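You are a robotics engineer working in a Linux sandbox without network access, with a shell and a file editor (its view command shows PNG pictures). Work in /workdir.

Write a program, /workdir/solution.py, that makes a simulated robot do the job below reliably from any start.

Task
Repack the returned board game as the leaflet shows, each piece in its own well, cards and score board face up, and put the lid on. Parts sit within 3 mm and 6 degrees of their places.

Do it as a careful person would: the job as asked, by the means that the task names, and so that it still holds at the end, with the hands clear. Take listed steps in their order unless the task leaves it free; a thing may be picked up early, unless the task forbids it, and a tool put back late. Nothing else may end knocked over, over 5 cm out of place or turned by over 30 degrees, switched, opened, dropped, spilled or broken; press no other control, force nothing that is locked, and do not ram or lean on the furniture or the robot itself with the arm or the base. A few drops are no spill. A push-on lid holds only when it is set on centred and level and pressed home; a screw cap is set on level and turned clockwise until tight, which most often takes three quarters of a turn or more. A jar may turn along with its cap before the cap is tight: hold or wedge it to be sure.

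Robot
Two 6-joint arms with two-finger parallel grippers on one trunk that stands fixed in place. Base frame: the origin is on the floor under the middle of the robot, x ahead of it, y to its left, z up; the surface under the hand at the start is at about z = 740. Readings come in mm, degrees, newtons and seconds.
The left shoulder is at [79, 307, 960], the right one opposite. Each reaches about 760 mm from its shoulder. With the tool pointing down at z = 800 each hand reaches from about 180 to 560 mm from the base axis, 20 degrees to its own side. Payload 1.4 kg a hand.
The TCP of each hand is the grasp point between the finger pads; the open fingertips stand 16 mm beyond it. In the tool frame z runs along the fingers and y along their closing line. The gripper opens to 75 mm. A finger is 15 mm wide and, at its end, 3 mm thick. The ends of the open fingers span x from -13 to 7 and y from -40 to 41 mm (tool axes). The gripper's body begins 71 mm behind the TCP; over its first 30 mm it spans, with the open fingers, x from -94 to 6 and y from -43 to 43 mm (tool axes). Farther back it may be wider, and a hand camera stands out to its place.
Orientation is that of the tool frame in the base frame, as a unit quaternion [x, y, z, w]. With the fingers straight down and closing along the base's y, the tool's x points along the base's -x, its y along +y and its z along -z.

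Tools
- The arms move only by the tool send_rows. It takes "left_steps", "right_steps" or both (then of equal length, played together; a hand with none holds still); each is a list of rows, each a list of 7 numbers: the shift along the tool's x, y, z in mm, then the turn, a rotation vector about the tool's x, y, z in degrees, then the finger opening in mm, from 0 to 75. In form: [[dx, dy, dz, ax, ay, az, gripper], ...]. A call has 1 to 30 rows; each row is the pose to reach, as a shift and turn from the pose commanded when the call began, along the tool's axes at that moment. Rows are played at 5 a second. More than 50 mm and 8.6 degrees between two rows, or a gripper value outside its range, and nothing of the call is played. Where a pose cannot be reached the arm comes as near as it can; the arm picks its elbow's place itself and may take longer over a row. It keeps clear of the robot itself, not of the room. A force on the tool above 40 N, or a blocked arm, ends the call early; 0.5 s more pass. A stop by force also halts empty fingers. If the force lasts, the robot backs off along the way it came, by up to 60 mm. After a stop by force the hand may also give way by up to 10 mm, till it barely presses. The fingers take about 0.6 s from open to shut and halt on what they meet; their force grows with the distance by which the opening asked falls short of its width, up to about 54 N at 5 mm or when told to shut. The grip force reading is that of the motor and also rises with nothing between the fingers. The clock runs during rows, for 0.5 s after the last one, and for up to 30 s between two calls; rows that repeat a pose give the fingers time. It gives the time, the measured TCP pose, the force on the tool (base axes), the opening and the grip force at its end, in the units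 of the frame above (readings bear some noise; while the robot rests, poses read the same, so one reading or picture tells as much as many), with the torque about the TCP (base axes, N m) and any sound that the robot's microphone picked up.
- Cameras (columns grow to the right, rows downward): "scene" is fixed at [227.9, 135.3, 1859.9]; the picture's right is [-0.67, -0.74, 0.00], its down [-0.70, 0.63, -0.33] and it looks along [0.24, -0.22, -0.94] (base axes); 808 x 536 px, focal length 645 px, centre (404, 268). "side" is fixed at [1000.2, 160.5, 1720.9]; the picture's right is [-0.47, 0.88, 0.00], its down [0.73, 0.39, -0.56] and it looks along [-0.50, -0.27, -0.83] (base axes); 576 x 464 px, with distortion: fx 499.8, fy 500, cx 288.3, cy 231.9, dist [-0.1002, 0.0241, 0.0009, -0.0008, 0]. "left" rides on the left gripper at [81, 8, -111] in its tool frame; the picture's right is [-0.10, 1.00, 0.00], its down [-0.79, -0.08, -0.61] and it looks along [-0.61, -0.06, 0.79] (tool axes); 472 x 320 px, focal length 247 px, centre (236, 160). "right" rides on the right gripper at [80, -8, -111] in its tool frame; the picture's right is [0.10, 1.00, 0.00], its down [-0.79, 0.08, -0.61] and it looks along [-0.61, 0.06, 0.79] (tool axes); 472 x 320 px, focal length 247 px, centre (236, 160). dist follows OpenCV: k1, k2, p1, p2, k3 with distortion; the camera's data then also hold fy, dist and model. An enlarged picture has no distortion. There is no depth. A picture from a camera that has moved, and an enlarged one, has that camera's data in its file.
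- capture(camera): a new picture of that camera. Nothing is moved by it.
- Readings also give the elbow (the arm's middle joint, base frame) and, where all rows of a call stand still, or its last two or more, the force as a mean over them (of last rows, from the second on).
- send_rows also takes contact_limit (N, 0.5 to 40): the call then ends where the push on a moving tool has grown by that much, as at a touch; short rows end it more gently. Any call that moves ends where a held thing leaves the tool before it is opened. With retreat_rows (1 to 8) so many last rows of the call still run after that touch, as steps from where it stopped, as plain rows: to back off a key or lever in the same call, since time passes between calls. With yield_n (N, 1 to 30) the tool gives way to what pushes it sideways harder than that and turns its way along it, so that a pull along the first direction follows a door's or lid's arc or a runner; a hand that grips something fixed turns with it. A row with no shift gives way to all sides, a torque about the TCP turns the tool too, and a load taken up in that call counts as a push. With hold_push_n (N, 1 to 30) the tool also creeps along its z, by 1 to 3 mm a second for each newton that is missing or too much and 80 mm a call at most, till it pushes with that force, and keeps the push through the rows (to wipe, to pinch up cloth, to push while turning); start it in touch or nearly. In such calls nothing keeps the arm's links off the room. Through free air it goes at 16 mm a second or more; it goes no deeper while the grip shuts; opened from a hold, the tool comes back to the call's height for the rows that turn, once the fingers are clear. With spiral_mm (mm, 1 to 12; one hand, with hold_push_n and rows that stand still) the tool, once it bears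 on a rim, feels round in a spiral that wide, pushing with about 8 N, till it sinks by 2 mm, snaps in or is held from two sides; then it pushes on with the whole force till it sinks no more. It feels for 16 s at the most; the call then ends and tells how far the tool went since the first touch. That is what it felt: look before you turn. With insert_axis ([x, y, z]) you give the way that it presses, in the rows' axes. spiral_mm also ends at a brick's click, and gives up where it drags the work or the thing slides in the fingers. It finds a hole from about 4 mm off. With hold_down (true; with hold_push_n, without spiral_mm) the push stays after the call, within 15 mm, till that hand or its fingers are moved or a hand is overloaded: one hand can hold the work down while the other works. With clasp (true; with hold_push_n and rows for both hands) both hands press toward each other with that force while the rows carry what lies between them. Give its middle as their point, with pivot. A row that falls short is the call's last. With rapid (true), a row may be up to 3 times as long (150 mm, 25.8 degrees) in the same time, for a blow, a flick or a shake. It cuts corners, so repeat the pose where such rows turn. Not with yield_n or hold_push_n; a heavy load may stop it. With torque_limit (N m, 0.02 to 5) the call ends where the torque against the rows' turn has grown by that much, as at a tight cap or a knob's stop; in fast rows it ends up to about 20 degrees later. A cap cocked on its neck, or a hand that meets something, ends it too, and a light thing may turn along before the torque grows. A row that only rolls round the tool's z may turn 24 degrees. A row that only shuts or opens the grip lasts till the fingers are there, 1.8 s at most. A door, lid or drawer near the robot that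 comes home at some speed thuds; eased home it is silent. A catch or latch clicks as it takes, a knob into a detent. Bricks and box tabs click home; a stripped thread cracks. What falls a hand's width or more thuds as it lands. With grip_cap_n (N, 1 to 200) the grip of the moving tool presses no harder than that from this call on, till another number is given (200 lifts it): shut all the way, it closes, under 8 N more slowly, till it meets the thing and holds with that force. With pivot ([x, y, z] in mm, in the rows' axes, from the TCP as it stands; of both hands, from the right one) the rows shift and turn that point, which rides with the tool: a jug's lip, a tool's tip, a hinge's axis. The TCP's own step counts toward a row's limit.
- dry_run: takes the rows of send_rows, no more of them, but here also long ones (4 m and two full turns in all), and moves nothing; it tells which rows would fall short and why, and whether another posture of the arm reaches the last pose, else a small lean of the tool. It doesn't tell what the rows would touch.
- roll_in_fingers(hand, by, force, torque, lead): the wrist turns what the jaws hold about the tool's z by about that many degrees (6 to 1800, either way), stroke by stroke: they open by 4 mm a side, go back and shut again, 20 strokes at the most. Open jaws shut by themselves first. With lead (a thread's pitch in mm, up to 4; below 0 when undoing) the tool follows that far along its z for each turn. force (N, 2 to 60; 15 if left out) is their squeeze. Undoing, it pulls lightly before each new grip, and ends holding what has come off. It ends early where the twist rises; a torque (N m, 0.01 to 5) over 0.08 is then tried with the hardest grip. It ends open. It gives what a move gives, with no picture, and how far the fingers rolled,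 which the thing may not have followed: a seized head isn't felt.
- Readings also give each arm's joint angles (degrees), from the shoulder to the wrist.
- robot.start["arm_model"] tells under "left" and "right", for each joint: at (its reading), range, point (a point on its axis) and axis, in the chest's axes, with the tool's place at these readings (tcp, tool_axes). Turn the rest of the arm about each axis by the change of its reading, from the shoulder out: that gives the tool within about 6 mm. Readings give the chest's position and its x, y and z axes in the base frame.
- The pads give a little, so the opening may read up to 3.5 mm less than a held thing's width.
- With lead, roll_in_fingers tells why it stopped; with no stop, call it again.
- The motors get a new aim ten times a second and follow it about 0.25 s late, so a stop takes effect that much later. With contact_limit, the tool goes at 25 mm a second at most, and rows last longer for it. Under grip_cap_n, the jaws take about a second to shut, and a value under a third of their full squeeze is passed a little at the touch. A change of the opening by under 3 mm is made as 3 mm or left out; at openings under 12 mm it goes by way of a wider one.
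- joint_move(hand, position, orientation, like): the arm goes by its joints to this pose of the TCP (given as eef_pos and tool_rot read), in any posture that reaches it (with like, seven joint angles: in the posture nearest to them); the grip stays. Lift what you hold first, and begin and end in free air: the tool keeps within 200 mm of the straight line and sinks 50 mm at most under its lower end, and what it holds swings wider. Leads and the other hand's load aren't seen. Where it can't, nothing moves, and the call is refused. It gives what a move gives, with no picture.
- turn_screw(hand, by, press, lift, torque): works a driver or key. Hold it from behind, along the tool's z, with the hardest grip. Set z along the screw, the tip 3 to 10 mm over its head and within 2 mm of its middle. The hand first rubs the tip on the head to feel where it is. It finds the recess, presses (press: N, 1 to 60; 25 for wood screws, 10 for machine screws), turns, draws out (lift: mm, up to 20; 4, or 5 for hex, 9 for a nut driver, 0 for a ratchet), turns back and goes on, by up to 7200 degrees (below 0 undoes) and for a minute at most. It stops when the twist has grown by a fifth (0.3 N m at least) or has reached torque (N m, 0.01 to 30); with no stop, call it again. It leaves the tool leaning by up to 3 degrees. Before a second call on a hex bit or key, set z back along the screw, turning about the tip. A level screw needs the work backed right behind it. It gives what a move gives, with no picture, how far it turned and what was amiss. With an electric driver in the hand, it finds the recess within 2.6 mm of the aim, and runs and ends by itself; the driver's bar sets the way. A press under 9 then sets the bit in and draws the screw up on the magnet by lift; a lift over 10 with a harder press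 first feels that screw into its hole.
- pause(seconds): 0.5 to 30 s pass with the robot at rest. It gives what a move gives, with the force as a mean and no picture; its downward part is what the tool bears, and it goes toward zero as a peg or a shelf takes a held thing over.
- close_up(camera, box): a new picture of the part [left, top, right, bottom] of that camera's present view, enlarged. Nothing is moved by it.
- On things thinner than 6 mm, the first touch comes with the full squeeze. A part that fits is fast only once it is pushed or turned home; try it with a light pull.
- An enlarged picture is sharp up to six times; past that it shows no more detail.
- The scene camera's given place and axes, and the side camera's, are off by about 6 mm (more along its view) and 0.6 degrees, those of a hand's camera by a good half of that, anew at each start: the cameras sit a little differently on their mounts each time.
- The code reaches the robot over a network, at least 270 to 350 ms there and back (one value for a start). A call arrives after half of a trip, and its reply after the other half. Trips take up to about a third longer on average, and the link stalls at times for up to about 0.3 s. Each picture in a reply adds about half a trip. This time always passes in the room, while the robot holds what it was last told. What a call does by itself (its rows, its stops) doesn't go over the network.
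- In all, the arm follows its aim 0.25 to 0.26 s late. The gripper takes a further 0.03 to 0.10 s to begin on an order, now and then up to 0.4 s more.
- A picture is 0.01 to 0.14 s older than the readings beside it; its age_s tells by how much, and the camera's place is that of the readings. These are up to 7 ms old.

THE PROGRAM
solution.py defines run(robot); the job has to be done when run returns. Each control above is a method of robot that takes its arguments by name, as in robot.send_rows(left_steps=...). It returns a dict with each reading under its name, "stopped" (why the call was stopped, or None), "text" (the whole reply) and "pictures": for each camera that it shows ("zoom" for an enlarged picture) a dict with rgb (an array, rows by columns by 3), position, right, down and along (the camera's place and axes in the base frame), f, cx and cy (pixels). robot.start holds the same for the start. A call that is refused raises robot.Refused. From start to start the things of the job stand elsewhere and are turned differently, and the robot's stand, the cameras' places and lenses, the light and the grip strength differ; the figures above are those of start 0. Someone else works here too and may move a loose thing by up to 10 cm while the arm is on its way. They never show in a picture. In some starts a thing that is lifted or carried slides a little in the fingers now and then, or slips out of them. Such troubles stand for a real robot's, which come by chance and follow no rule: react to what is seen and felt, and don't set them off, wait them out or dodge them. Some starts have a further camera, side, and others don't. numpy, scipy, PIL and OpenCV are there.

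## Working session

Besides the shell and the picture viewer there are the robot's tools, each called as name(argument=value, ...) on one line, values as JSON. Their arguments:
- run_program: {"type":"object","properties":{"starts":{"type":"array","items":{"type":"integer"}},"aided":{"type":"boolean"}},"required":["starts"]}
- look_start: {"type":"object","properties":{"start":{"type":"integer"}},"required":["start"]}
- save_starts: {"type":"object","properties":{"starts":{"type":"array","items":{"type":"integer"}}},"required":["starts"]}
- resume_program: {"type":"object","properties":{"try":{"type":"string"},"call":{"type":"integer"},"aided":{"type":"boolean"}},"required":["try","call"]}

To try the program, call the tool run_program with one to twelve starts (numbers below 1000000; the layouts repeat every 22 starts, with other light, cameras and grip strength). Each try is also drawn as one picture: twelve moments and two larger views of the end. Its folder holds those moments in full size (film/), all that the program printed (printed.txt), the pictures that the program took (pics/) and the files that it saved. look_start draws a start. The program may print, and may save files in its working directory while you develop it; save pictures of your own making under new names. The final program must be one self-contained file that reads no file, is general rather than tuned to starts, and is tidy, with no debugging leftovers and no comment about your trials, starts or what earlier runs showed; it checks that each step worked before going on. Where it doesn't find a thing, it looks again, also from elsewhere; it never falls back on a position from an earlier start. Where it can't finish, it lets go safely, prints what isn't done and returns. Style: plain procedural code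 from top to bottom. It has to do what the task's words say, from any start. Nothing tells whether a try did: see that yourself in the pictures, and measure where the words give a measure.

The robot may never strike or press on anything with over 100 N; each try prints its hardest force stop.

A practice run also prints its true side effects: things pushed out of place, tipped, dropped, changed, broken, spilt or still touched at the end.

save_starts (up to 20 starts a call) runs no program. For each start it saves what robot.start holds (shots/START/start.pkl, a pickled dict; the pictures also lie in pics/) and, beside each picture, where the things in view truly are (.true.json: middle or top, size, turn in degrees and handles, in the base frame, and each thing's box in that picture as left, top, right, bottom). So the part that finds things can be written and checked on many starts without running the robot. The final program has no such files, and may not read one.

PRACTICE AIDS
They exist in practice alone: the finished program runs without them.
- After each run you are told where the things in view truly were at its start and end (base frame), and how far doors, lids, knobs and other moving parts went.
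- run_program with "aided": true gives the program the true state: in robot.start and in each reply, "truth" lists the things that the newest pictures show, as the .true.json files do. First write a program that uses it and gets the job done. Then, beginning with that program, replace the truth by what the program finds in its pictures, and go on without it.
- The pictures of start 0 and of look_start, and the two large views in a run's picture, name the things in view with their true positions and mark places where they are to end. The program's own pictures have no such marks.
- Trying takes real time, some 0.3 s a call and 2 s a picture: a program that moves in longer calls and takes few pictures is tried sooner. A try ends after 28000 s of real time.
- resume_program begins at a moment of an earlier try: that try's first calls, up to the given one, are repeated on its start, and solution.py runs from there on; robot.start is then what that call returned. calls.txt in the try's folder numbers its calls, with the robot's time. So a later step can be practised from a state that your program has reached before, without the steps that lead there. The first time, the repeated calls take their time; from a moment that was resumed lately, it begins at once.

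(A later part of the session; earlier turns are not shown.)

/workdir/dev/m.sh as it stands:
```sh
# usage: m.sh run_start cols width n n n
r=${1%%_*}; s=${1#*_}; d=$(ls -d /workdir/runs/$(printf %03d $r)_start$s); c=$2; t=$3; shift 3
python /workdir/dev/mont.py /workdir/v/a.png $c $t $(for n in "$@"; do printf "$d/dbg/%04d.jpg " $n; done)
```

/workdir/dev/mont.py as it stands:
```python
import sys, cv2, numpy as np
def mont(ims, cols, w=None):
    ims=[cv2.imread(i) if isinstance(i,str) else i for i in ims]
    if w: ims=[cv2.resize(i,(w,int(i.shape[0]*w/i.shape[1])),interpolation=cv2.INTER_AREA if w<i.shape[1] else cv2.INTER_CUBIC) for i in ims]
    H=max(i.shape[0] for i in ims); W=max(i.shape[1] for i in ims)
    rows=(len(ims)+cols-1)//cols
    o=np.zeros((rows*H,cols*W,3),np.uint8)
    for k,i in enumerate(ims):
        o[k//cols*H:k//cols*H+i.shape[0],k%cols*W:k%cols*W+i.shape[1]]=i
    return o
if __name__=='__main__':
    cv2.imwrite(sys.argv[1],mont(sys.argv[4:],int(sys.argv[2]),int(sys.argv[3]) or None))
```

View /workdir/v/a.png

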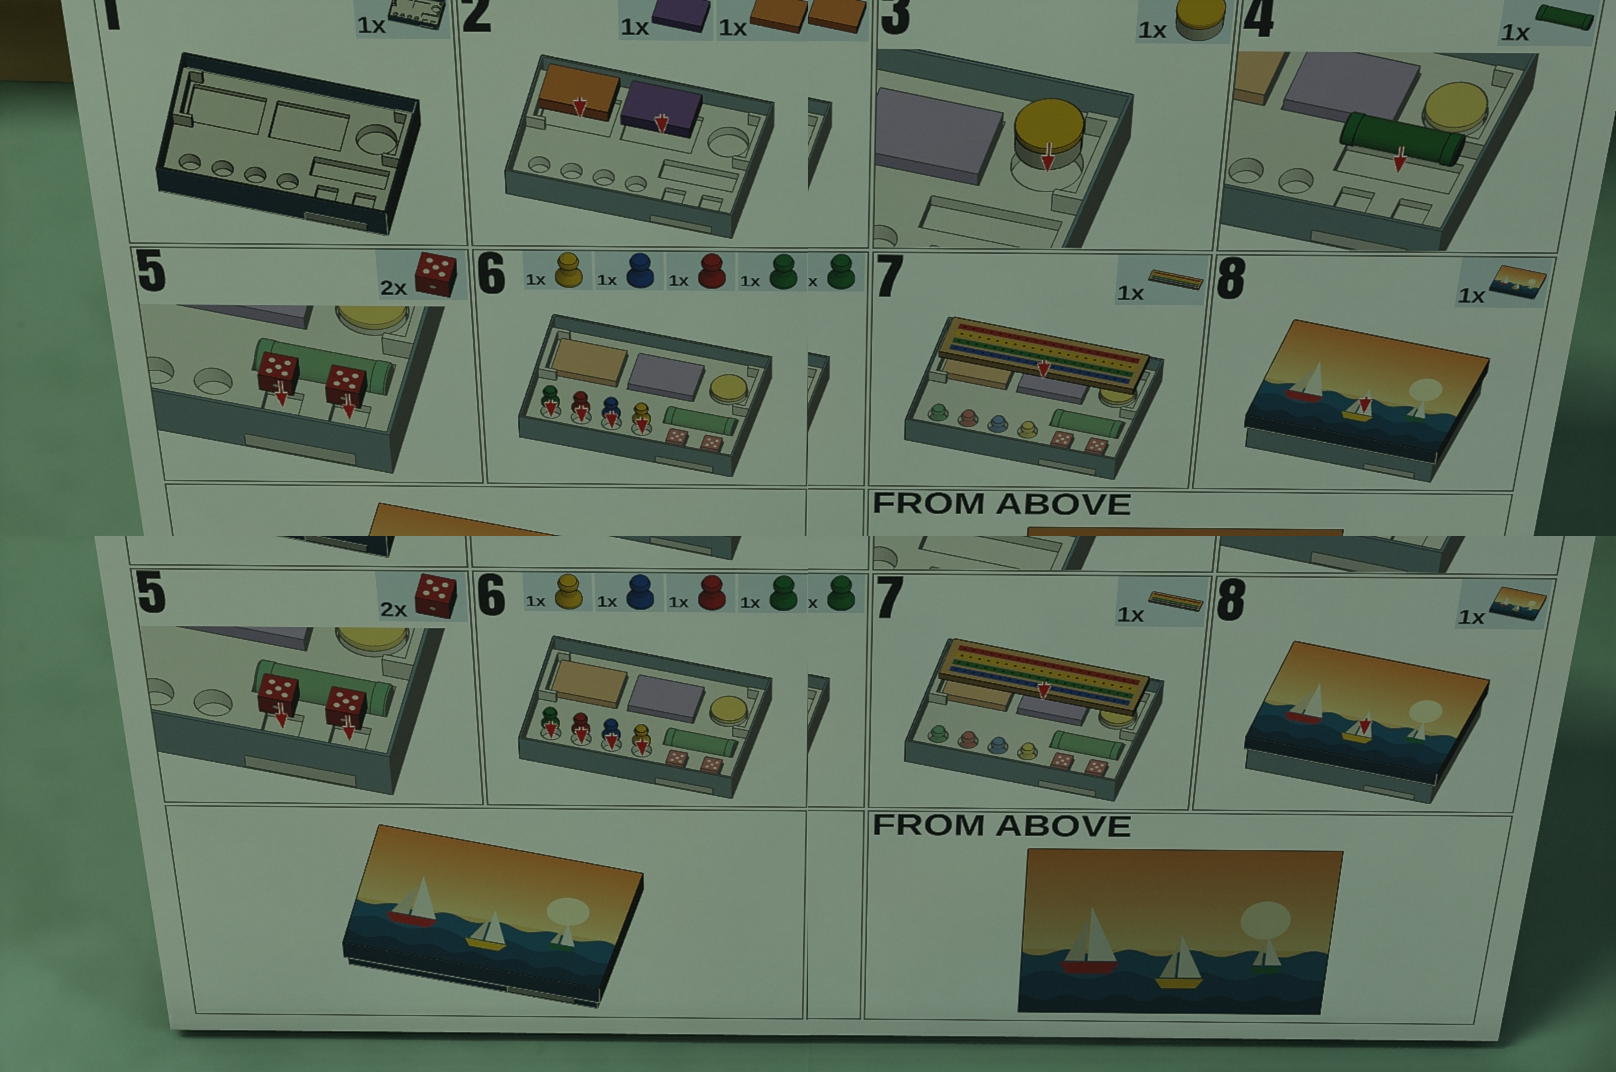

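run_program(starts=[223,224,225,226,227,228,229,230,231,232,233,234])

```text
start 223: the program ran to its end; ended at 925 s after 571 calls; force stops 0; side effects: none; picture: runs/096_start223/film.png
truly, at the start (base frame, mm): blue game box middle [338.0, -15.0, 764.0], turned -162.0 degrees; game pawn middle [341.0, 225.0, 756.0], turned 65.0 degrees; game pawn middle [588.0, 23.0, 756.0], turned -6.0 degrees; game pawn middle [435.0, 197.0, 756.0], turned 122.0 degrees; game pawn middle [492.0, 369.0, 756.0], turned 156.0 degrees; game die middle [558.0, 286.0, 749.0], turned 107.0 degrees; game die middle [482.0, 274.0, 749.0], turned 56.0 degrees; sand timer middle [291.0, 355.0, 775.0], turned -19.0 degrees; token tub middle [614.0, 321.0, 753.0], turned 31.0 degrees; card pack middle [656.0, 28.0, 749.0], turned 31.0 degrees; card pack middle [502.0, 445.0, 749.0], turned -164.0 degrees; score board middle [278.0, -187.0, 746.0], turned 172.0 degrees; picture lid middle [571.0, -168.0, 756.0], turned -87.0 degrees
truly, at the end (base frame, mm): blue game box middle [312.0, -7.0, 764.0], turned -91.0 degrees; game pawn middle [269.0, 80.0, 761.0], turned 94.0 degrees; game pawn middle [268.0, 49.0, 761.0], turned -64.0 degrees; game pawn middle [268.0, 18.0, 761.0], turned 64.0 degrees; game pawn middle [268.0, -13.0, 761.0], turned 95.0 degrees; game die middle [260.0, -87.0, 762.0], turned -1.0 degrees; game die middle [262.0, -52.0, 762.0], turned -1.0 degrees; sand timer middle [294.0, -69.0, 761.0], turned 179.0 degrees; token tub middle [342.0, -84.0, 759.0], turned -74.0 degrees; card pack middle [344.0, 57.0, 763.0], turned 89.0 degrees; card pack middle [343.0, -21.0, 763.0], turned 90.0 degrees; score board middle [342.0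, -8.0, 778.0], turned -90.0 degrees; picture lid middle [312.0, -6.0, 774.0], turned -91.0 degrees
The game is packed and its lid is on.

start 224: the program ran to its end; ended at 1148 s after 686 calls; force stops 0; side effects: none; picture: runs/096_start224/film.png
truly, at the start (base frame, mm): blue game box middle [462.0, -142.0, 764.0], turned -175.0 degrees; game pawn middle [605.0, 222.0, 756.0], turned -88.0 degrees; game pawn middle [470.0, 172.0, 756.0], turned 140.0 degrees; game pawn middle [552.0, 95.0, 756.0], turned 69.0 degrees; game pawn middle [525.0, 182.0, 756.0], turned 174.0 degrees; game die middle [679.0, -136.0, 749.0], turned -84.0 degrees; game die middle [629.0, -34.0, 749.0], turned 159.0 degrees; sand timer middle [428.0, 38.0, 775.0], turned 66.0 degrees; token tub middle [291.0, -64.0, 753.0], turned 128.0 degrees; card pack middle [514.0, 288.0, 749.0], turned 63.0 degrees; card pack middle [335.0, 261.0, 749.0], turned -159.0 degrees; score board middle [392.0, -364.0, 746.0], turned -50.0 degrees; picture lid middle [594.0, -375.0, 756.0], turned -80.0 degrees
truly, at the end (base frame, mm): blue game box middle [313.0, 0.0, 764.0], turned -88.0 degrees; game pawn middle [267.0, 85.0, 761.0], turned -13.0 degrees; game pawn middle [268.0, 54.0, 761.0], turned 66.0 degrees; game pawn middle [268.0, 23.0, 761.0], turned 26.0 degrees; game pawn middle [269.0, -8.0, 761.0], turned -141.0 degrees; game die middle [265.0, -47.0, 762.0], turned -89.0 degrees; game die middle [264.0, -84.0, 762.0], turned 91.0 degrees; sand timer middle [297.0, -61.0, 761.0], turned -179.0 degrees; token tub middle [347.0, -78.0, 759.0], turned 10.0 degrees; card pack middle [343.0, 66.0, 763.0], turned -88.0 degrees; card pack middle [345.0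, -12.0, 763.0], turned 92.0 degrees; score board middle [344.0, 2.0, 778.0], turned -88.0 degrees; picture lid middle [314.0, 1.0, 774.0], turned -88.0 degrees
The game is packed and its lid is on.

start 225: the program ran to its end; ended at 1006 s after 606 calls; force stops 0; side effects: none; picture: runs/096_start225/film.png
truly, at the start (base frame, mm): blue game box middle [460.0, 24.0, 764.0], turned -174.0 degrees; game pawn middle [640.0, 165.0, 756.0], turned 39.0 degrees; game pawn middle [556.0, 210.0, 756.0], turned -7.0 degrees; game pawn middle [664.0, 309.0, 756.0], turned 54.0 degrees; game pawn middle [402.0, 300.0, 756.0], turned -106.0 degrees; game die middle [461.0, 216.0, 749.0], turned 132.0 degrees; game die middle [474.0, 167.0, 749.0], turned -23.0 degrees; sand timer middle [591.0, 407.0, 775.0], turned 32.0 degrees; token tub middle [625.0, 224.0, 753.0], turned 102.0 degrees; card pack middle [390.0, 184.0, 749.0], turned 48.0 degrees; card pack middle [533.0, 341.0, 749.0], turned 83.0 degrees; score board middle [352.0, -128.0, 746.0], turned 10.0 degrees; picture lid middle [586.0, -270.0, 756.0], turned -98.0 degrees
truly, at the end (base frame, mm): blue game box middle [325.0, -1.0, 764.0], turned -89.0 degrees; game pawn middle [281.0, 85.0, 761.0], turned -98.0 degrees; game pawn middle [281.0, 53.0, 761.0], turned 23.0 degrees; game pawn middle [281.0, 23.0, 761.0], turned -35.0 degrees; game pawn middle [281.0, -8.0, 761.0], turned -179.0 degrees; game die middle [275.0, -83.0, 762.0], turned 90.0 degrees; game die middle [275.0, -46.0, 762.0], turned 91.0 degrees; sand timer middle [309.0, -62.0, 761.0], turned -180.0 degrees; token tub middle [357.0, -79.0, 759.0], turned 73.0 degrees; card pack middle [355.0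, 64.0, 763.0], turned -89.0 degrees; card pack middle [356.0, -14.0, 763.0], turned 90.0 degrees; score board middle [356.0, -1.0, 778.0], turned -89.0 degrees; picture lid middle [325.0, -1.0, 774.0], turned -90.0 degrees
The game is packed and its lid is on.

start 226: the program ran to its end; ended at 1287 s after 735 calls; force stops 0; side effects: none; picture: runs/096_start226/film.png
truly, at the start (base frame, mm): blue game box middle [372.0, -287.0, 764.0], turned -81.0 degrees; game pawn middle [362.0, -112.0, 756.0], turned -17.0 degrees; game pawn middle [521.0, 123.0, 756.0], turned 120.0 degrees; game pawn middle [503.0, 59.0, 756.0], turned -139.0 degrees; game pawn middle [691.0, 314.0, 756.0], turned 8.0 degrees; game die middle [452.0, 58.0, 749.0], turned 158.0 degrees; game die middle [414.0, 156.0, 749.0], turned 163.0 degrees; sand timer middle [279.0, 95.0, 775.0], turned 60.0 degrees; token tub middle [653.0, -84.0, 753.0], turned 166.0 degrees; card pack middle [540.0, -44.0, 749.0], turned 20.0 degrees; card pack middle [662.0, 228.0, 749.0], turned 80.0 degrees; score board middle [473.0, -489.0, 746.0], turned 175.0 degrees; picture lid middle [716.0, -501.0, 756.0], turned 61.0 degrees
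truly, at the end (base frame, mm): blue game box middle [318.0, -51.0, 764.0], turned 88.0 degrees; game pawn middle [359.0, -105.0, 761.0], turned -137.0 degrees; game pawn middle [360.0, -74.0, 761.0], turned -170.0 degrees; game pawn middle [361.0, -44.0, 761.0], turned -131.0 degrees; game die middle [368.0, -5.0, 762.0], turned 178.0 degrees; game die middle [369.0, 30.0, 762.0], turned 178.0 degrees; token tub middle [286.0, 27.0, 759.0], turned -171.0 degrees; card pack middle [286.0, -35.0, 763.0], turned -92.0 degrees; score board middle [285.0, -50.0, 778.0], turned 89.0 degrees; picture lid middle [319.0, -51.0, 774.0], turned 88.0 degrees
The game is packed and its lid is on.

start 227: the program ran to its end; ended at 1104 s after 679 calls; force stops 0; side effects: none; picture: runs/096_start227/film.png
truly, at the start (base frame, mm): blue game box middle [580.0, -120.0, 764.0], turned 167.0 degrees; game pawn middle [546.0, 90.0, 756.0], turned 152.0 degrees; game pawn middle [377.0, -43.0, 756.0], turned 109.0 degrees; game pawn middle [434.0, 143.0, 756.0], turned 149.0 degrees; game pawn middle [383.0, 257.0, 756.0], turned -129.0 degrees; game die middle [463.0, 36.0, 749.0], turned 137.0 degrees; game die middle [408.0, -157.0, 749.0], turned -93.0 degrees; sand timer middle [515.0, 17.0, 775.0], turned 14.0 degrees; token tub middle [382.0, 142.0, 753.0], turned 11.0 degrees; card pack middle [662.0, 82.0, 749.0], turned -130.0 degrees; card pack middle [520.0, 385.0, 749.0], turned 15.0 degrees; score board middle [302.0, -349.0, 746.0], turned -73.0 degrees; picture lid middle [579.0, -392.0, 756.0], turned -84.0 degrees
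truly, at the end (base frame, mm): blue game box middle [326.0, -9.0, 764.0], turned -92.0 degrees; game pawn middle [285.0, 78.0, 761.0], turned -118.0 degrees; game pawn middle [284.0, 47.0, 761.0], turned 48.0 degrees; game pawn middle [283.0, 17.0, 761.0], turned 59.0 degrees; game pawn middle [282.0, -14.0, 761.0], turned 155.0 degrees; game die middle [273.0, -89.0, 762.0], turned 88.0 degrees; game die middle [274.0, -53.0, 762.0], turned 178.0 degrees; sand timer middle [306.0, -70.0, 761.0], turned 178.0 degrees; token tub middle [354.0, -86.0, 759.0], turned 23.0 degrees; card pack middle [359.0, 54.0, 763.0], turned 89.0 degrees; card pack middle [357.0, -24.0, 763.0], turned -92.0 degrees; score board middle [356.0, -10.0, 778.0], turned -92.0 degrees; picture lid middle [326.0, -9.0, 774.0], turned -92.0 degrees
The game is packed and its lid is on.

start 228: the program ran to its end; ended at 1146 s after 679 calls; force stops 0; side effects: none; picture: runs/096_start228/film.png
truly, at the start (base frame, mm): blue game box middle [445.0, -60.0, 764.0], turned 97.0 degrees; game pawn middle [583.0, 184.0, 756.0], turned 167.0 degrees; game pawn middle [692.0, -50.0, 756.0], turned 78.0 degrees; game pawn middle [321.0, 244.0, 756.0], turned 61.0 degrees; game pawn middle [550.0, 344.0, 756.0], turned -32.0 degrees; game die middle [561.0, 35.0, 749.0], turned 149.0 degrees; game die middle [499.0, 180.0, 749.0], turned 27.0 degrees; sand timer middle [288.0, -34.0, 775.0], turned -89.0 degrees; token tub middle [601.0, 97.0, 753.0], turned 121.0 degrees; card pack middle [395.0, 155.0, 749.0], turned 148.0 degrees; card pack middle [659.0, 225.0, 749.0], turned -31.0 degrees; score board middle [337.0, -287.0, 746.0], turned -136.0 degrees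; picture lid middle [564.0, -336.0, 756.0], turned -72.0 degrees
truly, at the end (base frame, mm): blue game box middle [328.0, -8.0, 764.0], turned -90.0 degrees; game pawn middle [285.0, 78.0, 761.0], turned 18.0 degrees; game pawn middle [284.0, 46.0, 761.0], turned 154.0 degrees; game pawn middle [284.0, 17.0, 761.0], turned -13.0 degrees; game die middle [277.0, -89.0, 762.0], turned 89.0 degrees; game die middle [277.0, -52.0, 762.0], turned -1.0 degrees; sand timer middle [310.0, -70.0, 761.0], turned 179.0 degrees; token tub middle [358.0, -87.0, 759.0], turned 167.0 degrees; card pack middle [359.0, 57.0, 763.0], turned 90.0 degrees; card pack middle [359.0, -21.0, 763.0], turned -90.0 degrees; score board middle [359.0, -8.0, 778.0], turned -90.0 degrees; picture lid middle [329.0, -7.0, 774.0], turned -90.0 degrees
The game is packed and its lid is on.

start 229: the program ran to its end; ended at 1206 s after 682 calls; force stops 0; side effects: none; picture: runs/096_start229/film.png
truly, at the start (base frame, mm): blue game box middle [393.0, 31.0, 764.0], turned -175.0 degrees; game pawn middle [367.0, 202.0, 756.0], turned -149.0 degrees; game pawn middle [677.0, -61.0, 756.0], turned 75.0 degrees; game pawn middle [553.0, 308.0, 756.0], turned -80.0 degrees; game pawn middle [510.0, 334.0, 756.0], turned 179.0 degrees; game die middle [613.0, -94.0, 749.0], turned 61.0 degrees; game die middle [550.0, 86.0, 749.0], turned 12.0 degrees; sand timer middle [582.0, 147.0, 775.0], turned -61.0 degrees; token tub middle [648.0, 221.0, 753.0], turned -4.0 degrees; card pack middle [459.0, 256.0, 749.0], turned 21.0 degrees; card pack middle [247.0, 327.0, 749.0], turned 78.0 degrees; score board middle [312.0, -215.0, 746.0], turned 1.0 degrees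; picture lid middle [582.0, -299.0, 756.0], turned -102.0 degrees
truly, at the end (base frame, mm): blue game box middle [317.0, 2.0, 764.0], turned -92.0 degrees; game pawn middle [276.0, 88.0, 761.0], turned 115.0 degrees; game pawn middle [276.0, 57.0, 761.0], turned 149.0 degrees; game pawn middle [274.0, 28.0, 761.0], turned -53.0 degrees; game pawn middle [273.0, -3.0, 761.0], turned 58.0 degrees; game die middle [263.0, -78.0, 762.0], turned 178.0 degrees; game die middle [265.0, -42.0, 762.0], turned -3.0 degrees; sand timer middle [296.0, -59.0, 761.0], turned -2.0 degrees; token tub middle [345.0, -79.0, 759.0], turned 68.0 degrees; card pack middle [351.0, 65.0, 763.0], turned -92.0 degrees; card pack middle [348.0, -13.0, 763.0], turned -92.0 degrees; score board middle [348.0, 0.0, 778.0], turned -92.0 degrees; picture lid middle [318.0, 2.0, 774.0], turned -92.0 degrees
Trouble: the orange card pack is not where it was.
The game is packed and its lid is on.

start 230: the program ran to its end; ended at 1192 s after 683 calls; force stops 0; side effects: none; picture: runs/096_start230/film.png
truly, at the start (base frame, mm): blue game box middle [470.0, -142.0, 764.0], turned 42.0 degrees; game pawn middle [437.0, 148.0, 756.0], turned 125.0 degrees; game pawn middle [253.0, 137.0, 756.0], turned 3.0 degrees; game pawn middle [513.0, 27.0, 756.0], turned 54.0 degrees; game pawn middle [376.0, 306.0, 756.0], turned -91.0 degrees; game die middle [440.0, 50.0, 749.0], turned 127.0 degrees; game die middle [464.0, 191.0, 749.0], turned 163.0 degrees; sand timer middle [647.0, 234.0, 775.0], turned -30.0 degrees; token tub middle [423.0, 359.0, 753.0], turned 83.0 degrees; card pack middle [664.0, -36.0, 749.0], turned -175.0 degrees; card pack middle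 [550.0, 179.0, 749.0], turned -80.0 degrees; score board middle [441.0, -396.0, 746.0], turned -76.0 degrees; picture lid middle [704.0, -444.0, 756.0], turned 15.0 degrees
truly, at the end (base frame, mm): blue game box middle [320.0, -3.0, 764.0], turned 89.0 degrees; game pawn middle [363.0, -57.0, 761.0], turned 123.0 degrees; game pawn middle [362.0, -26.0, 761.0], turned 113.0 degrees; game pawn middle [363.0, 5.0, 761.0], turned 178.0 degrees; game die middle [370.0, 78.0, 762.0], turned 89.0 degrees; sand timer middle [337.0, 59.0, 761.0], turned -1.0 degrees; token tub middle [288.0, 77.0, 759.0], turned 51.0 degrees; card pack middle [287.0, -66.0, 763.0], turned -91.0 degrees; card pack middle [288.0, 12.0, 763.0], turned 90.0 degrees; score board middle [288.0, -3.0, 778.0], turned 89.0 degrees; picture lid middle [321.0, -3.0, 774.0], turned 89.0 degrees
Trouble: the red pawn is not where it was.
Trouble: the red pawn is not where it was.
The game is packed and its lid is on.

start 231: the program ran to its end; ended at 1108 s after 625 calls; force stops 0; side effects: none; picture: runs/096_start231/film.png
truly, at the start (base frame, mm): blue game box middle [519.0, 119.0, 764.0], turned 2.0 degrees; game pawn middle [366.0, 105.0, 756.0], turned 101.0 degrees; game pawn middle [590.0, 290.0, 756.0], turned -174.0 degrees; game pawn middle [364.0, 143.0, 756.0], turned -118.0 degrees; game pawn middle [507.0, 432.0, 756.0], turned -82.0 degrees; game die middle [524.0, -22.0, 749.0], turned -171.0 degrees; game die middle [464.0, 2.0, 749.0], turned -99.0 degrees; sand timer middle [663.0, 184.0, 775.0], turned 65.0 degrees; token tub middle [390.0, 310.0, 753.0], turned 86.0 degrees; card pack middle [650.0, 384.0, 749.0], turned 179.0 degrees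; card pack middle [691.0, 298.0, 749.0], turned 170.0 degrees; score board middle [460.0, -99.0, 746.0], turned -166.0 degrees; picture lid middle [588.0, -320.0, 756.0], turned -93.0 degrees
truly, at the end (base frame, mm): blue game box middle [319.0, 37.0, 764.0], turned -91.0 degrees; game pawn middle [277.0, 123.0, 761.0], turned 55.0 degrees; game pawn middle [278.0, 93.0, 761.0], turned 64.0 degrees; game pawn middle [275.0, 62.0, 761.0], turned 151.0 degrees; game pawn middle [275.0, 31.0, 761.0], turned 113.0 degrees; game die middle [267.0, -8.0, 762.0], turned -92.0 degrees; game die middle [267.0, -44.0, 762.0], turned 177.0 degrees; sand timer middle [301.0, -25.0, 761.0], turned 179.0 degrees; token tub middle [348.0, -41.0, 759.0], turned 40.0 degrees; card pack middle [352.0, 100.0, 763.0], turned 89.0 degrees; card pack middle [351.0, 22.0, 763.0], turned 88.0 degrees; score board middle [350.0, 35.0, 778.0], turned -91.0 degrees; picture lid middle [319.0, 36.0, 774.0], turned -91.0 degrees
The game is packed and its lid is on.

start 232: the program ran to its end; ended at 1075 s after 648 calls; force stops 0; side effects: none; picture: runs/096_start232/film.png
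truly, at the start (base frame, mm): blue game box middle [384.0, -11.0, 764.0], turned 166.0 degrees; game pawn middle [658.0, 312.0, 756.0], turned -109.0 degrees; game pawn middle [647.0, 402.0, 756.0], turned 10.0 degrees; game pawn middle [334.0, 135.0, 756.0], turned -88.0 degrees; game pawn middle [682.0, 173.0, 756.0], turned -10.0 degrees; game die middle [594.0, -136.0, 749.0], turned -51.0 degrees; game die middle [643.0, -12.0, 749.0], turned 161.0 degrees; sand timer middle [458.0, 416.0, 775.0], turned 70.0 degrees; token tub middle [486.0, 240.0, 753.0], turned 27.0 degrees; card pack middle [568.0, 125.0, 749.0], turned 174.0 degrees; card pack middle [456.0, 333.0, 749.0], turned 114.0 degrees; score board middle [408.0, -259.0, 746.0], turned -114.0 degrees; picture lid middle [586.0, -282.0, 756.0], turned 87.0 degrees
truly, at the end (base frame, mm): blue game box middle [318.0, -41.0, 764.0], turned 91.0 degrees; game pawn middle [363.0, -125.0, 761.0], turned 151.0 degrees; game pawn middle [362.0, -94.0, 761.0], turned -153.0 degrees; game pawn middle [362.0, -63.0, 761.0], turned 31.0 degrees; game pawn middle [361.0, -33.0, 761.0], turned -98.0 degrees; game die middle [367.0, 6.0, 762.0], turned -87.0 degrees; game die middle [367.0, 42.0, 762.0], turned 92.0 degrees; sand timer middle [334.0, 21.0, 761.0], turned -178.0 degrees; token tub middle [284.0, 37.0, 759.0], turned 42.0 degrees; card pack middle [287.0, -105.0, 763.0], turned 92.0 degrees; card pack middle [286.0, -27.0, 763.0], turned 91.0 degrees; score board middle [287.0, -42.0, 778.0], turned 91.0 degrees; picture lid middle [319.0, -41.0, 774.0], turned 91.0 degrees
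The game is packed and its lid is on.

start 233: the program ran to its end; ended at 1071 s after 636 calls; force stops 0; side effects: none; picture: runs/096_start233/film.png
truly, at the start (base frame, mm): blue game box middle [462.0, -28.0, 764.0], turned 171.0 degrees; game pawn middle [633.0, 381.0, 756.0], turned -45.0 degrees; game pawn middle [542.0, 225.0, 756.0], turned -154.0 degrees; game pawn middle [425.0, 259.0, 756.0], turned -142.0 degrees; game pawn middle [406.0, 158.0, 756.0], turned 103.0 degrees; game die middle [640.0, -109.0, 749.0], turned -4.0 degrees; game die middle [682.0, -57.0, 749.0], turned 174.0 degrees; sand timer middle [361.0, 328.0, 775.0], turned -15.0 degrees; token tub middle [773.0, 262.0, 753.0], turned -39.0 degrees; card pack middle [273.0, 272.0, 749.0], turned 94.0 degrees; card pack middle [502.0, 112.0, 749.0], turned -9.0 degrees; score board middle [349.0, -289.0, 746.0], turned -64.0 degrees; picture lid middle [587.0, -359.0, 756.0], turned -83.0 degrees
truly, at the end (base frame, mm): blue game box middle [310.0, -3.0, 764.0], turned -91.0 degrees; game pawn middle [268.0, 84.0, 761.0], turned 120.0 degrees; game pawn middle [267.0, 22.0, 761.0], turned 145.0 degrees; game pawn middle [267.0, -10.0, 761.0], turned 29.0 degrees; game die middle [260.0, -48.0, 762.0], turned 89.0 degrees; game die middle [258.0, -84.0, 762.0], turned 179.0 degrees; sand timer middle [293.0, -63.0, 761.0], turned 179.0 degrees; token tub middle [340.0, -82.0, 759.0], turned 18.0 degrees; card pack middle [343.0, 61.0, 763.0], turned 89.0 degrees; card pack middle [341.0, -17.0, 763.0], turned -91.0 degrees; score board middle [342.0, -2.0, 778.0], turned -91.0 degrees; picture lid middle [311.0, -2.0, 774.0], turned -91.0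 degrees
Trouble: the tub cannot be gripped as planned.
The game is packed and its lid is on.

start 234: the program ran to its end; ended at 1261 s after 686 calls; force stops 0; side effects: none; picture: runs/096_start234/film.png
truly, at the start (base frame, mm): blue game box middle [589.0, 152.0, 764.0], turned 100.0 degrees; game pawn middle [673.0, 381.0, 756.0], turned -62.0 degrees; game pawn middle [456.0, 195.0, 756.0], turned 31.0 degrees; game pawn middle [373.0, 149.0, 756.0], turned -9.0 degrees; game pawn middle [582.0, 348.0, 756.0], turned -161.0 degrees; game die middle [446.0, 537.0, 749.0], turned 12.0 degrees; game die middle [398.0, 268.0, 749.0], turned -174.0 degrees; sand timer middle [483.0, 360.0, 775.0], turned -108.0 degrees; token tub middle [464.0, 412.0, 753.0], turned 169.0 degrees; card pack middle [403.0, 79.0, 749.0], turned -110.0 degrees; card pack middle [297.0, 512.0, 749.0], turned 40.0 degrees; score board middle [290.0, -63.0, 746.0], turned -75.0 degrees; picture lid middle [562.0, -166.0, 756.0], turned -83.0 degrees
truly, at the end (base frame, mm): blue game box middle [324.0, -7.0, 764.0], turned -92.0 degrees; game pawn middle [283.0, 80.0, 761.0], turned 162.0 degrees; game pawn middle [282.0, 49.0, 761.0], turned -154.0 degrees; game pawn middle [281.0, 18.0, 761.0], turned -86.0 degrees; game pawn middle [280.0, -13.0, 761.0], turned 17.0 degrees; game die middle [271.0, -88.0, 762.0], turned -91.0 degrees; game die middle [272.0, -52.0, 762.0], turned -93.0 degrees; sand timer middle [305.0, -69.0, 761.0], turned -2.0 degrees; token tub middle [353.0, -85.0, 759.0], turned -11.0 degrees; card pack middle [357.0, 56.0, 763.0], turned -92.0 degrees; card pack middle [355.0, -21.0, 763.0], turned -92.0 degrees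; score board middle [354.0, -8.0, 778.0], turned -92.0 degrees; picture lid middle [324.0, -8.0, 774.0], turned -92.0 degrees
Trouble: the orange card pack is not where it was.
Trouble: a move ended early: stopped in row 5 (left hand): the held thing left the tool; the commanded pose is now the measured one.
The game is packed and its lid is on.
```

```bash
cd /workdir; F='creep\|^    \|^left off\|^right off\|^leaflet'; n=$(grep -n "TROUBLE" runs/096_start230/log.txt | head -1 | cut -d: -f1); sed -n "$((n-7)),$((n+75))p" runs/096_start230/log.txt | grep -v "$F" | cut -c1-150 | head -45; echo ======; n=$(grep -n "TROUBLE a move" runs/096_start234/log.txt | head -1 | cut -d: -f1); sed -n "$((n-12)),$((n+50))p" runs/096_start234/log.txt | grep -v "$F" | cut -c1-150 | head -36
```

```text
  fit 186 left green pawn f877 n67 share 0.87 step [ 1.24  0.59 -0.03] [0.15 0.42 0.08] chi 1.2 
SEAT green pawn True 0.87 [ 0.6  -1.21 -0.02]  t=575/353
== state 340
PACK red pawn 0.8 left 10.0 t=575/353
  again red pawn [0.59, 0.59] [0.49, 0.48, 0.48]
  fit 187 left red pawn f978 n119 share 0.49 step [ 0.99 -1.41 -0.06] [-0.    0.06  0.  ] chi 0.3 REJECT
TROUBLE the red pawn is not where it was t=581/357
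NEAR red pawn 0.51 0.88 [239.43 137.49 778.  ] [-0.15 -0.27  0.95] t=598/366
  fit 188 right red pawn f832 n137 share 0.88 step [  9.72  -2.18 -20.85] [-14.73  10.04   0.43] chi 2.2 
  fit 189 right red pawn f1347 n118 share 0.95 step [-0.43  0.19  2.12] [-0.33 -0.73  0.02] chi 1.3 
NEAR red pawn [248.41 135.67 759.36] [ 0.01 -0.01  1.  ] t=610/370
== state 356
PACK red pawn 0.8 left 10.0 t=610/370
  again red pawn [0.54, 0.56] [0.48, 0.47, 0.48]
  fit 190 left red pawn f988 n119 share 0.48 step [ 1.8  -1.22 -0.65] [-0.22 -0.53  0.01] chi 1.7 REJECT
TROUBLE the red pawn is not where it was t=626/376
  fit 191 right box f422 n312 share 0.80 step [-0.1   0.95 -0.67] [ 0.23 -0.14  0.07] chi 1.8 
  fit 192 right box f1397 n65 share 0.98 step [-0.01  0.35  0.1 ] [ 0.11 -0.   -0.08] chi 1.5 
  fit 193 right red pawn f1397 n32 share 0.00 step [0.06 0.03 0.01] [-0.    0.01  0.  ] chi 0.1 REJECT
SEAT red pawn False 0.0 [-0.  0. -0.]  t=641/381
NEAR red pawn 0.52 0.86 [239.89 139.41 779.8 ] [0.15 0.27 0.95] t=641/386
  fit 194 right red pawn f826 n139 share 0.86 step [  9.18  -4.97 -23.45] [16.45 -7.65 -0.52] chi 2.4 
  fit 195 right box f408 n198 share 0.97 step [0.85 1.19 0.47] [ 0.15 -0.11  0.16] chi 1.3 
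  fit 196 right red pawn f1356 n118 share 0.88 step [-0.91 -0.35  1.47] [-0.55 -0.77 -0.02] chi 2.0 
NEAR red pawn [248.1  134.45 758.2 ] [ 0.01 -0.01  1.  ] t=656/390
== state 376
PACK red pawn 1.2 left 10.0 t=656/391
  again red pawn [0.56, 0.59] [0.61, 0.62, 0.61]
  fit 197 left red pawn f991 n117 share 0.62 step [ 2.28  0.32 -0.65] [-0.05 -0.98 -0.06] chi 3.1 
  fit 198 left red pawn f1382 n122 share 0.66 step [ 0.86 -0.79 -0.23] [-0.22 -0.18 -0.06] chi 1.4 
  fit 199 left red pawn f1220 n126 share 0.56 step [ 0.56 -0.09 -0.72] [ 0.02 -0.16 -0.03] chi 1.4 
  grip error [ 0.13 -0.21 -0.12  1.61  0.62 -0.45]
  width 12.5 14
  fit 200 left red pawn f939 n62 share 1.00 step [0.64 0.54 0.18] [-0.95 -2.47  0.01] chi 0.4 
  slide? 1.0 1.0 62 62 [-0.69 -0.06 -0.3   2.6   0.24  0.43] 2.2
  fit 201 left red pawn f939 n62 share 1.00 step [0.64 0.46 0.33] [-0.83 -2.4  -0.  ] chi 2.2 
  fit 202 left red pawn f938 n62 share 1.00 step [-0.12 -0.04 -0.27] [ 0.21 -0.13  0.  ] chi 0.1 
  slide? 1.0 1.0 62 62 [-0.19  0.01  0.24  0.16  0.18  0.03] 0.3
  fit 203 left red pawn f938 n62 share 1.00 step [-0.02 -0.01 -0.05] [ 0.16 -0.04  0.  ] chi 0.2 
  fit 204 left box f335 n409 share 0.91 step [ 0.23 -0.9   0.58] [-0.13  0.12 -0.18] chi 1.8 
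======
  again second die [0.84, 0.83] [0.95, 0.95, 0.95]
  fit 180 left second die f976 n146 share 0.95 step [-1.85  0.5  -0.31] [ 0.15  0.07 -0.03] chi 0.8 
  fit 181 left second die f1340 n238 share 0.99 step [-1.97 -0.21  0.03] [-0.12  0.12 -0.05] chi 1.9 
  fit 182 left second die f1241 n238 share 1.00 step [-0.64 -0.25  0.09] [-0.05  0.08  0.  ] chi 0.9 
  grip error [ 0.59 -0.63  0.42 -0.09  0.1   0.06]
  width 17.3 18
  fit 183 left second die f951 n120 share 0.98 step [ 0.01 -0.23 -0.75] [-1.   -0.24 -0.16] chi 0.4 
  slide? 0.8 0.98 96 118 [-0.02  0.03  0.76 -0.02  1.03  0.15] 0.8
  play left t=738 err [ 0. -0.  0.] F [-1.0, -0.6, -1.1] stopped in row 5 (left hand): the held thing left the tool; the commanded pose is now the mea
TROUBLE a move ended early: stopped in row 5 (left hand): the held thing left the tool; the commanded pose is now the measured one t=738/489
search scene second die [452. 562. 749.] -> second die [('second die', [0.67])]
  settle second die 0.67 True 0.91 142 [452.   562.75 749.  ]
  fit 184 scene second die f4261 n156 share 0.91 step [ 0.13  0.38 -0.52] [-0.09 -0.06 -4.81] chi 0.8 
== state 384
PACK second die 0.7 left 0.0 t=748/494
  again second die [0.74, 0.74] [0.93, 0.9, 0.93]
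  fit 185 left second die f946 n152 share 0.93 step [-1.67  1.53 -0.45] [0.11 0.1  0.29] chi 1.1 
  fit 186 left second die f1305 n185 share 0.86 step [ 0.34 -0.29 -0.33] [-0.02  0.05 -0.1 ] chi 0.8 
  fit 187 left second die f1197 n184 share 0.92 step [ 0.05 -0.07 -0.21] [ 0.03 -0.01 -0.02] chi 0.4 
  grip error [-0.75 -0.55 -1.02 -0.25 -0.59 -0.73]
  width 17.3 18
  fit 188 left second die f928 n109 share 0.99 step [ 0.04 -0.14 -0.03] [-1.47  0.11 -0.19] chi 0.6 
  slide? 0.99 0.99 108 108 [ 0.02 -0.04  0.01 -0.35  1.43  0.18] 0.8
  fit 189 left second die f928 n109 share 0.99 step [ 0.03 -0.11 -0.08] [-1.44  0.18 -0.16] chi 0.8 
  fit 190 left second die f928 n112 share 1.00 step [-0.23  0.03 -1.21] [-0.36 -4.43 -0.  ] chi 0.8 
  slide? 0.0 1.0 0 112 [ 0.62  0.05  1.27  0.26 -4.43  0.02] 5.8
SLID [ 0.62  0.05  1.27  0.26 -4.43  0.02] t=774/509
  fit 191 left second die f939 n112 share 1.00 step [-0.12 -0.    0.11] [-0.05  0.38 -0.12] chi 0.2 
  slide? 1.0 1.0 112 112 [ 0.08  0.   -0.11  0.06  0.38  0.11] 0.5
  fit 192 left second die f939 n112 share 1.00 step [-0.09 -0.    0.06] [-0.03  0.34 -0.08] chi 0.5 
  fit 193 left second die f938 n112 share 1.00 step [-0.07 -0.    0.08] [-0.02  0.12 -0.13] chi 0.2 
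  slide? 1.0 1.0 112 112 [ 0.06 -0.   -0.08  0.02  0.12  0.13] 0.3
  fit 194 left second die f938 n112 share 1.00 step [-0.04 -0.    0.03] [-0.01  0.1  -0.08] chi 0.3 
  fit 195 left box f374 n396 share 0.90 step [-0.48 -0.49 -0.03] [ 0.01 -0.02 -0.09] chi 0.8 
  fit 196 left box f338 n269 share 0.86 step [-0.4  -0.43 -0.61] [-0.03  0.03 -0.03] chi 1.3 
  fit 197 left second die f719 n112 share 0.65 step [-0.23  0.04 -0.02] [ 0.11  1.1  -0.  ] chi 1.4 
```

```bash
cd /workdir; sh dev/m.sh 96_230 4 400 187 190 197 199
```

```text
(no output)
```

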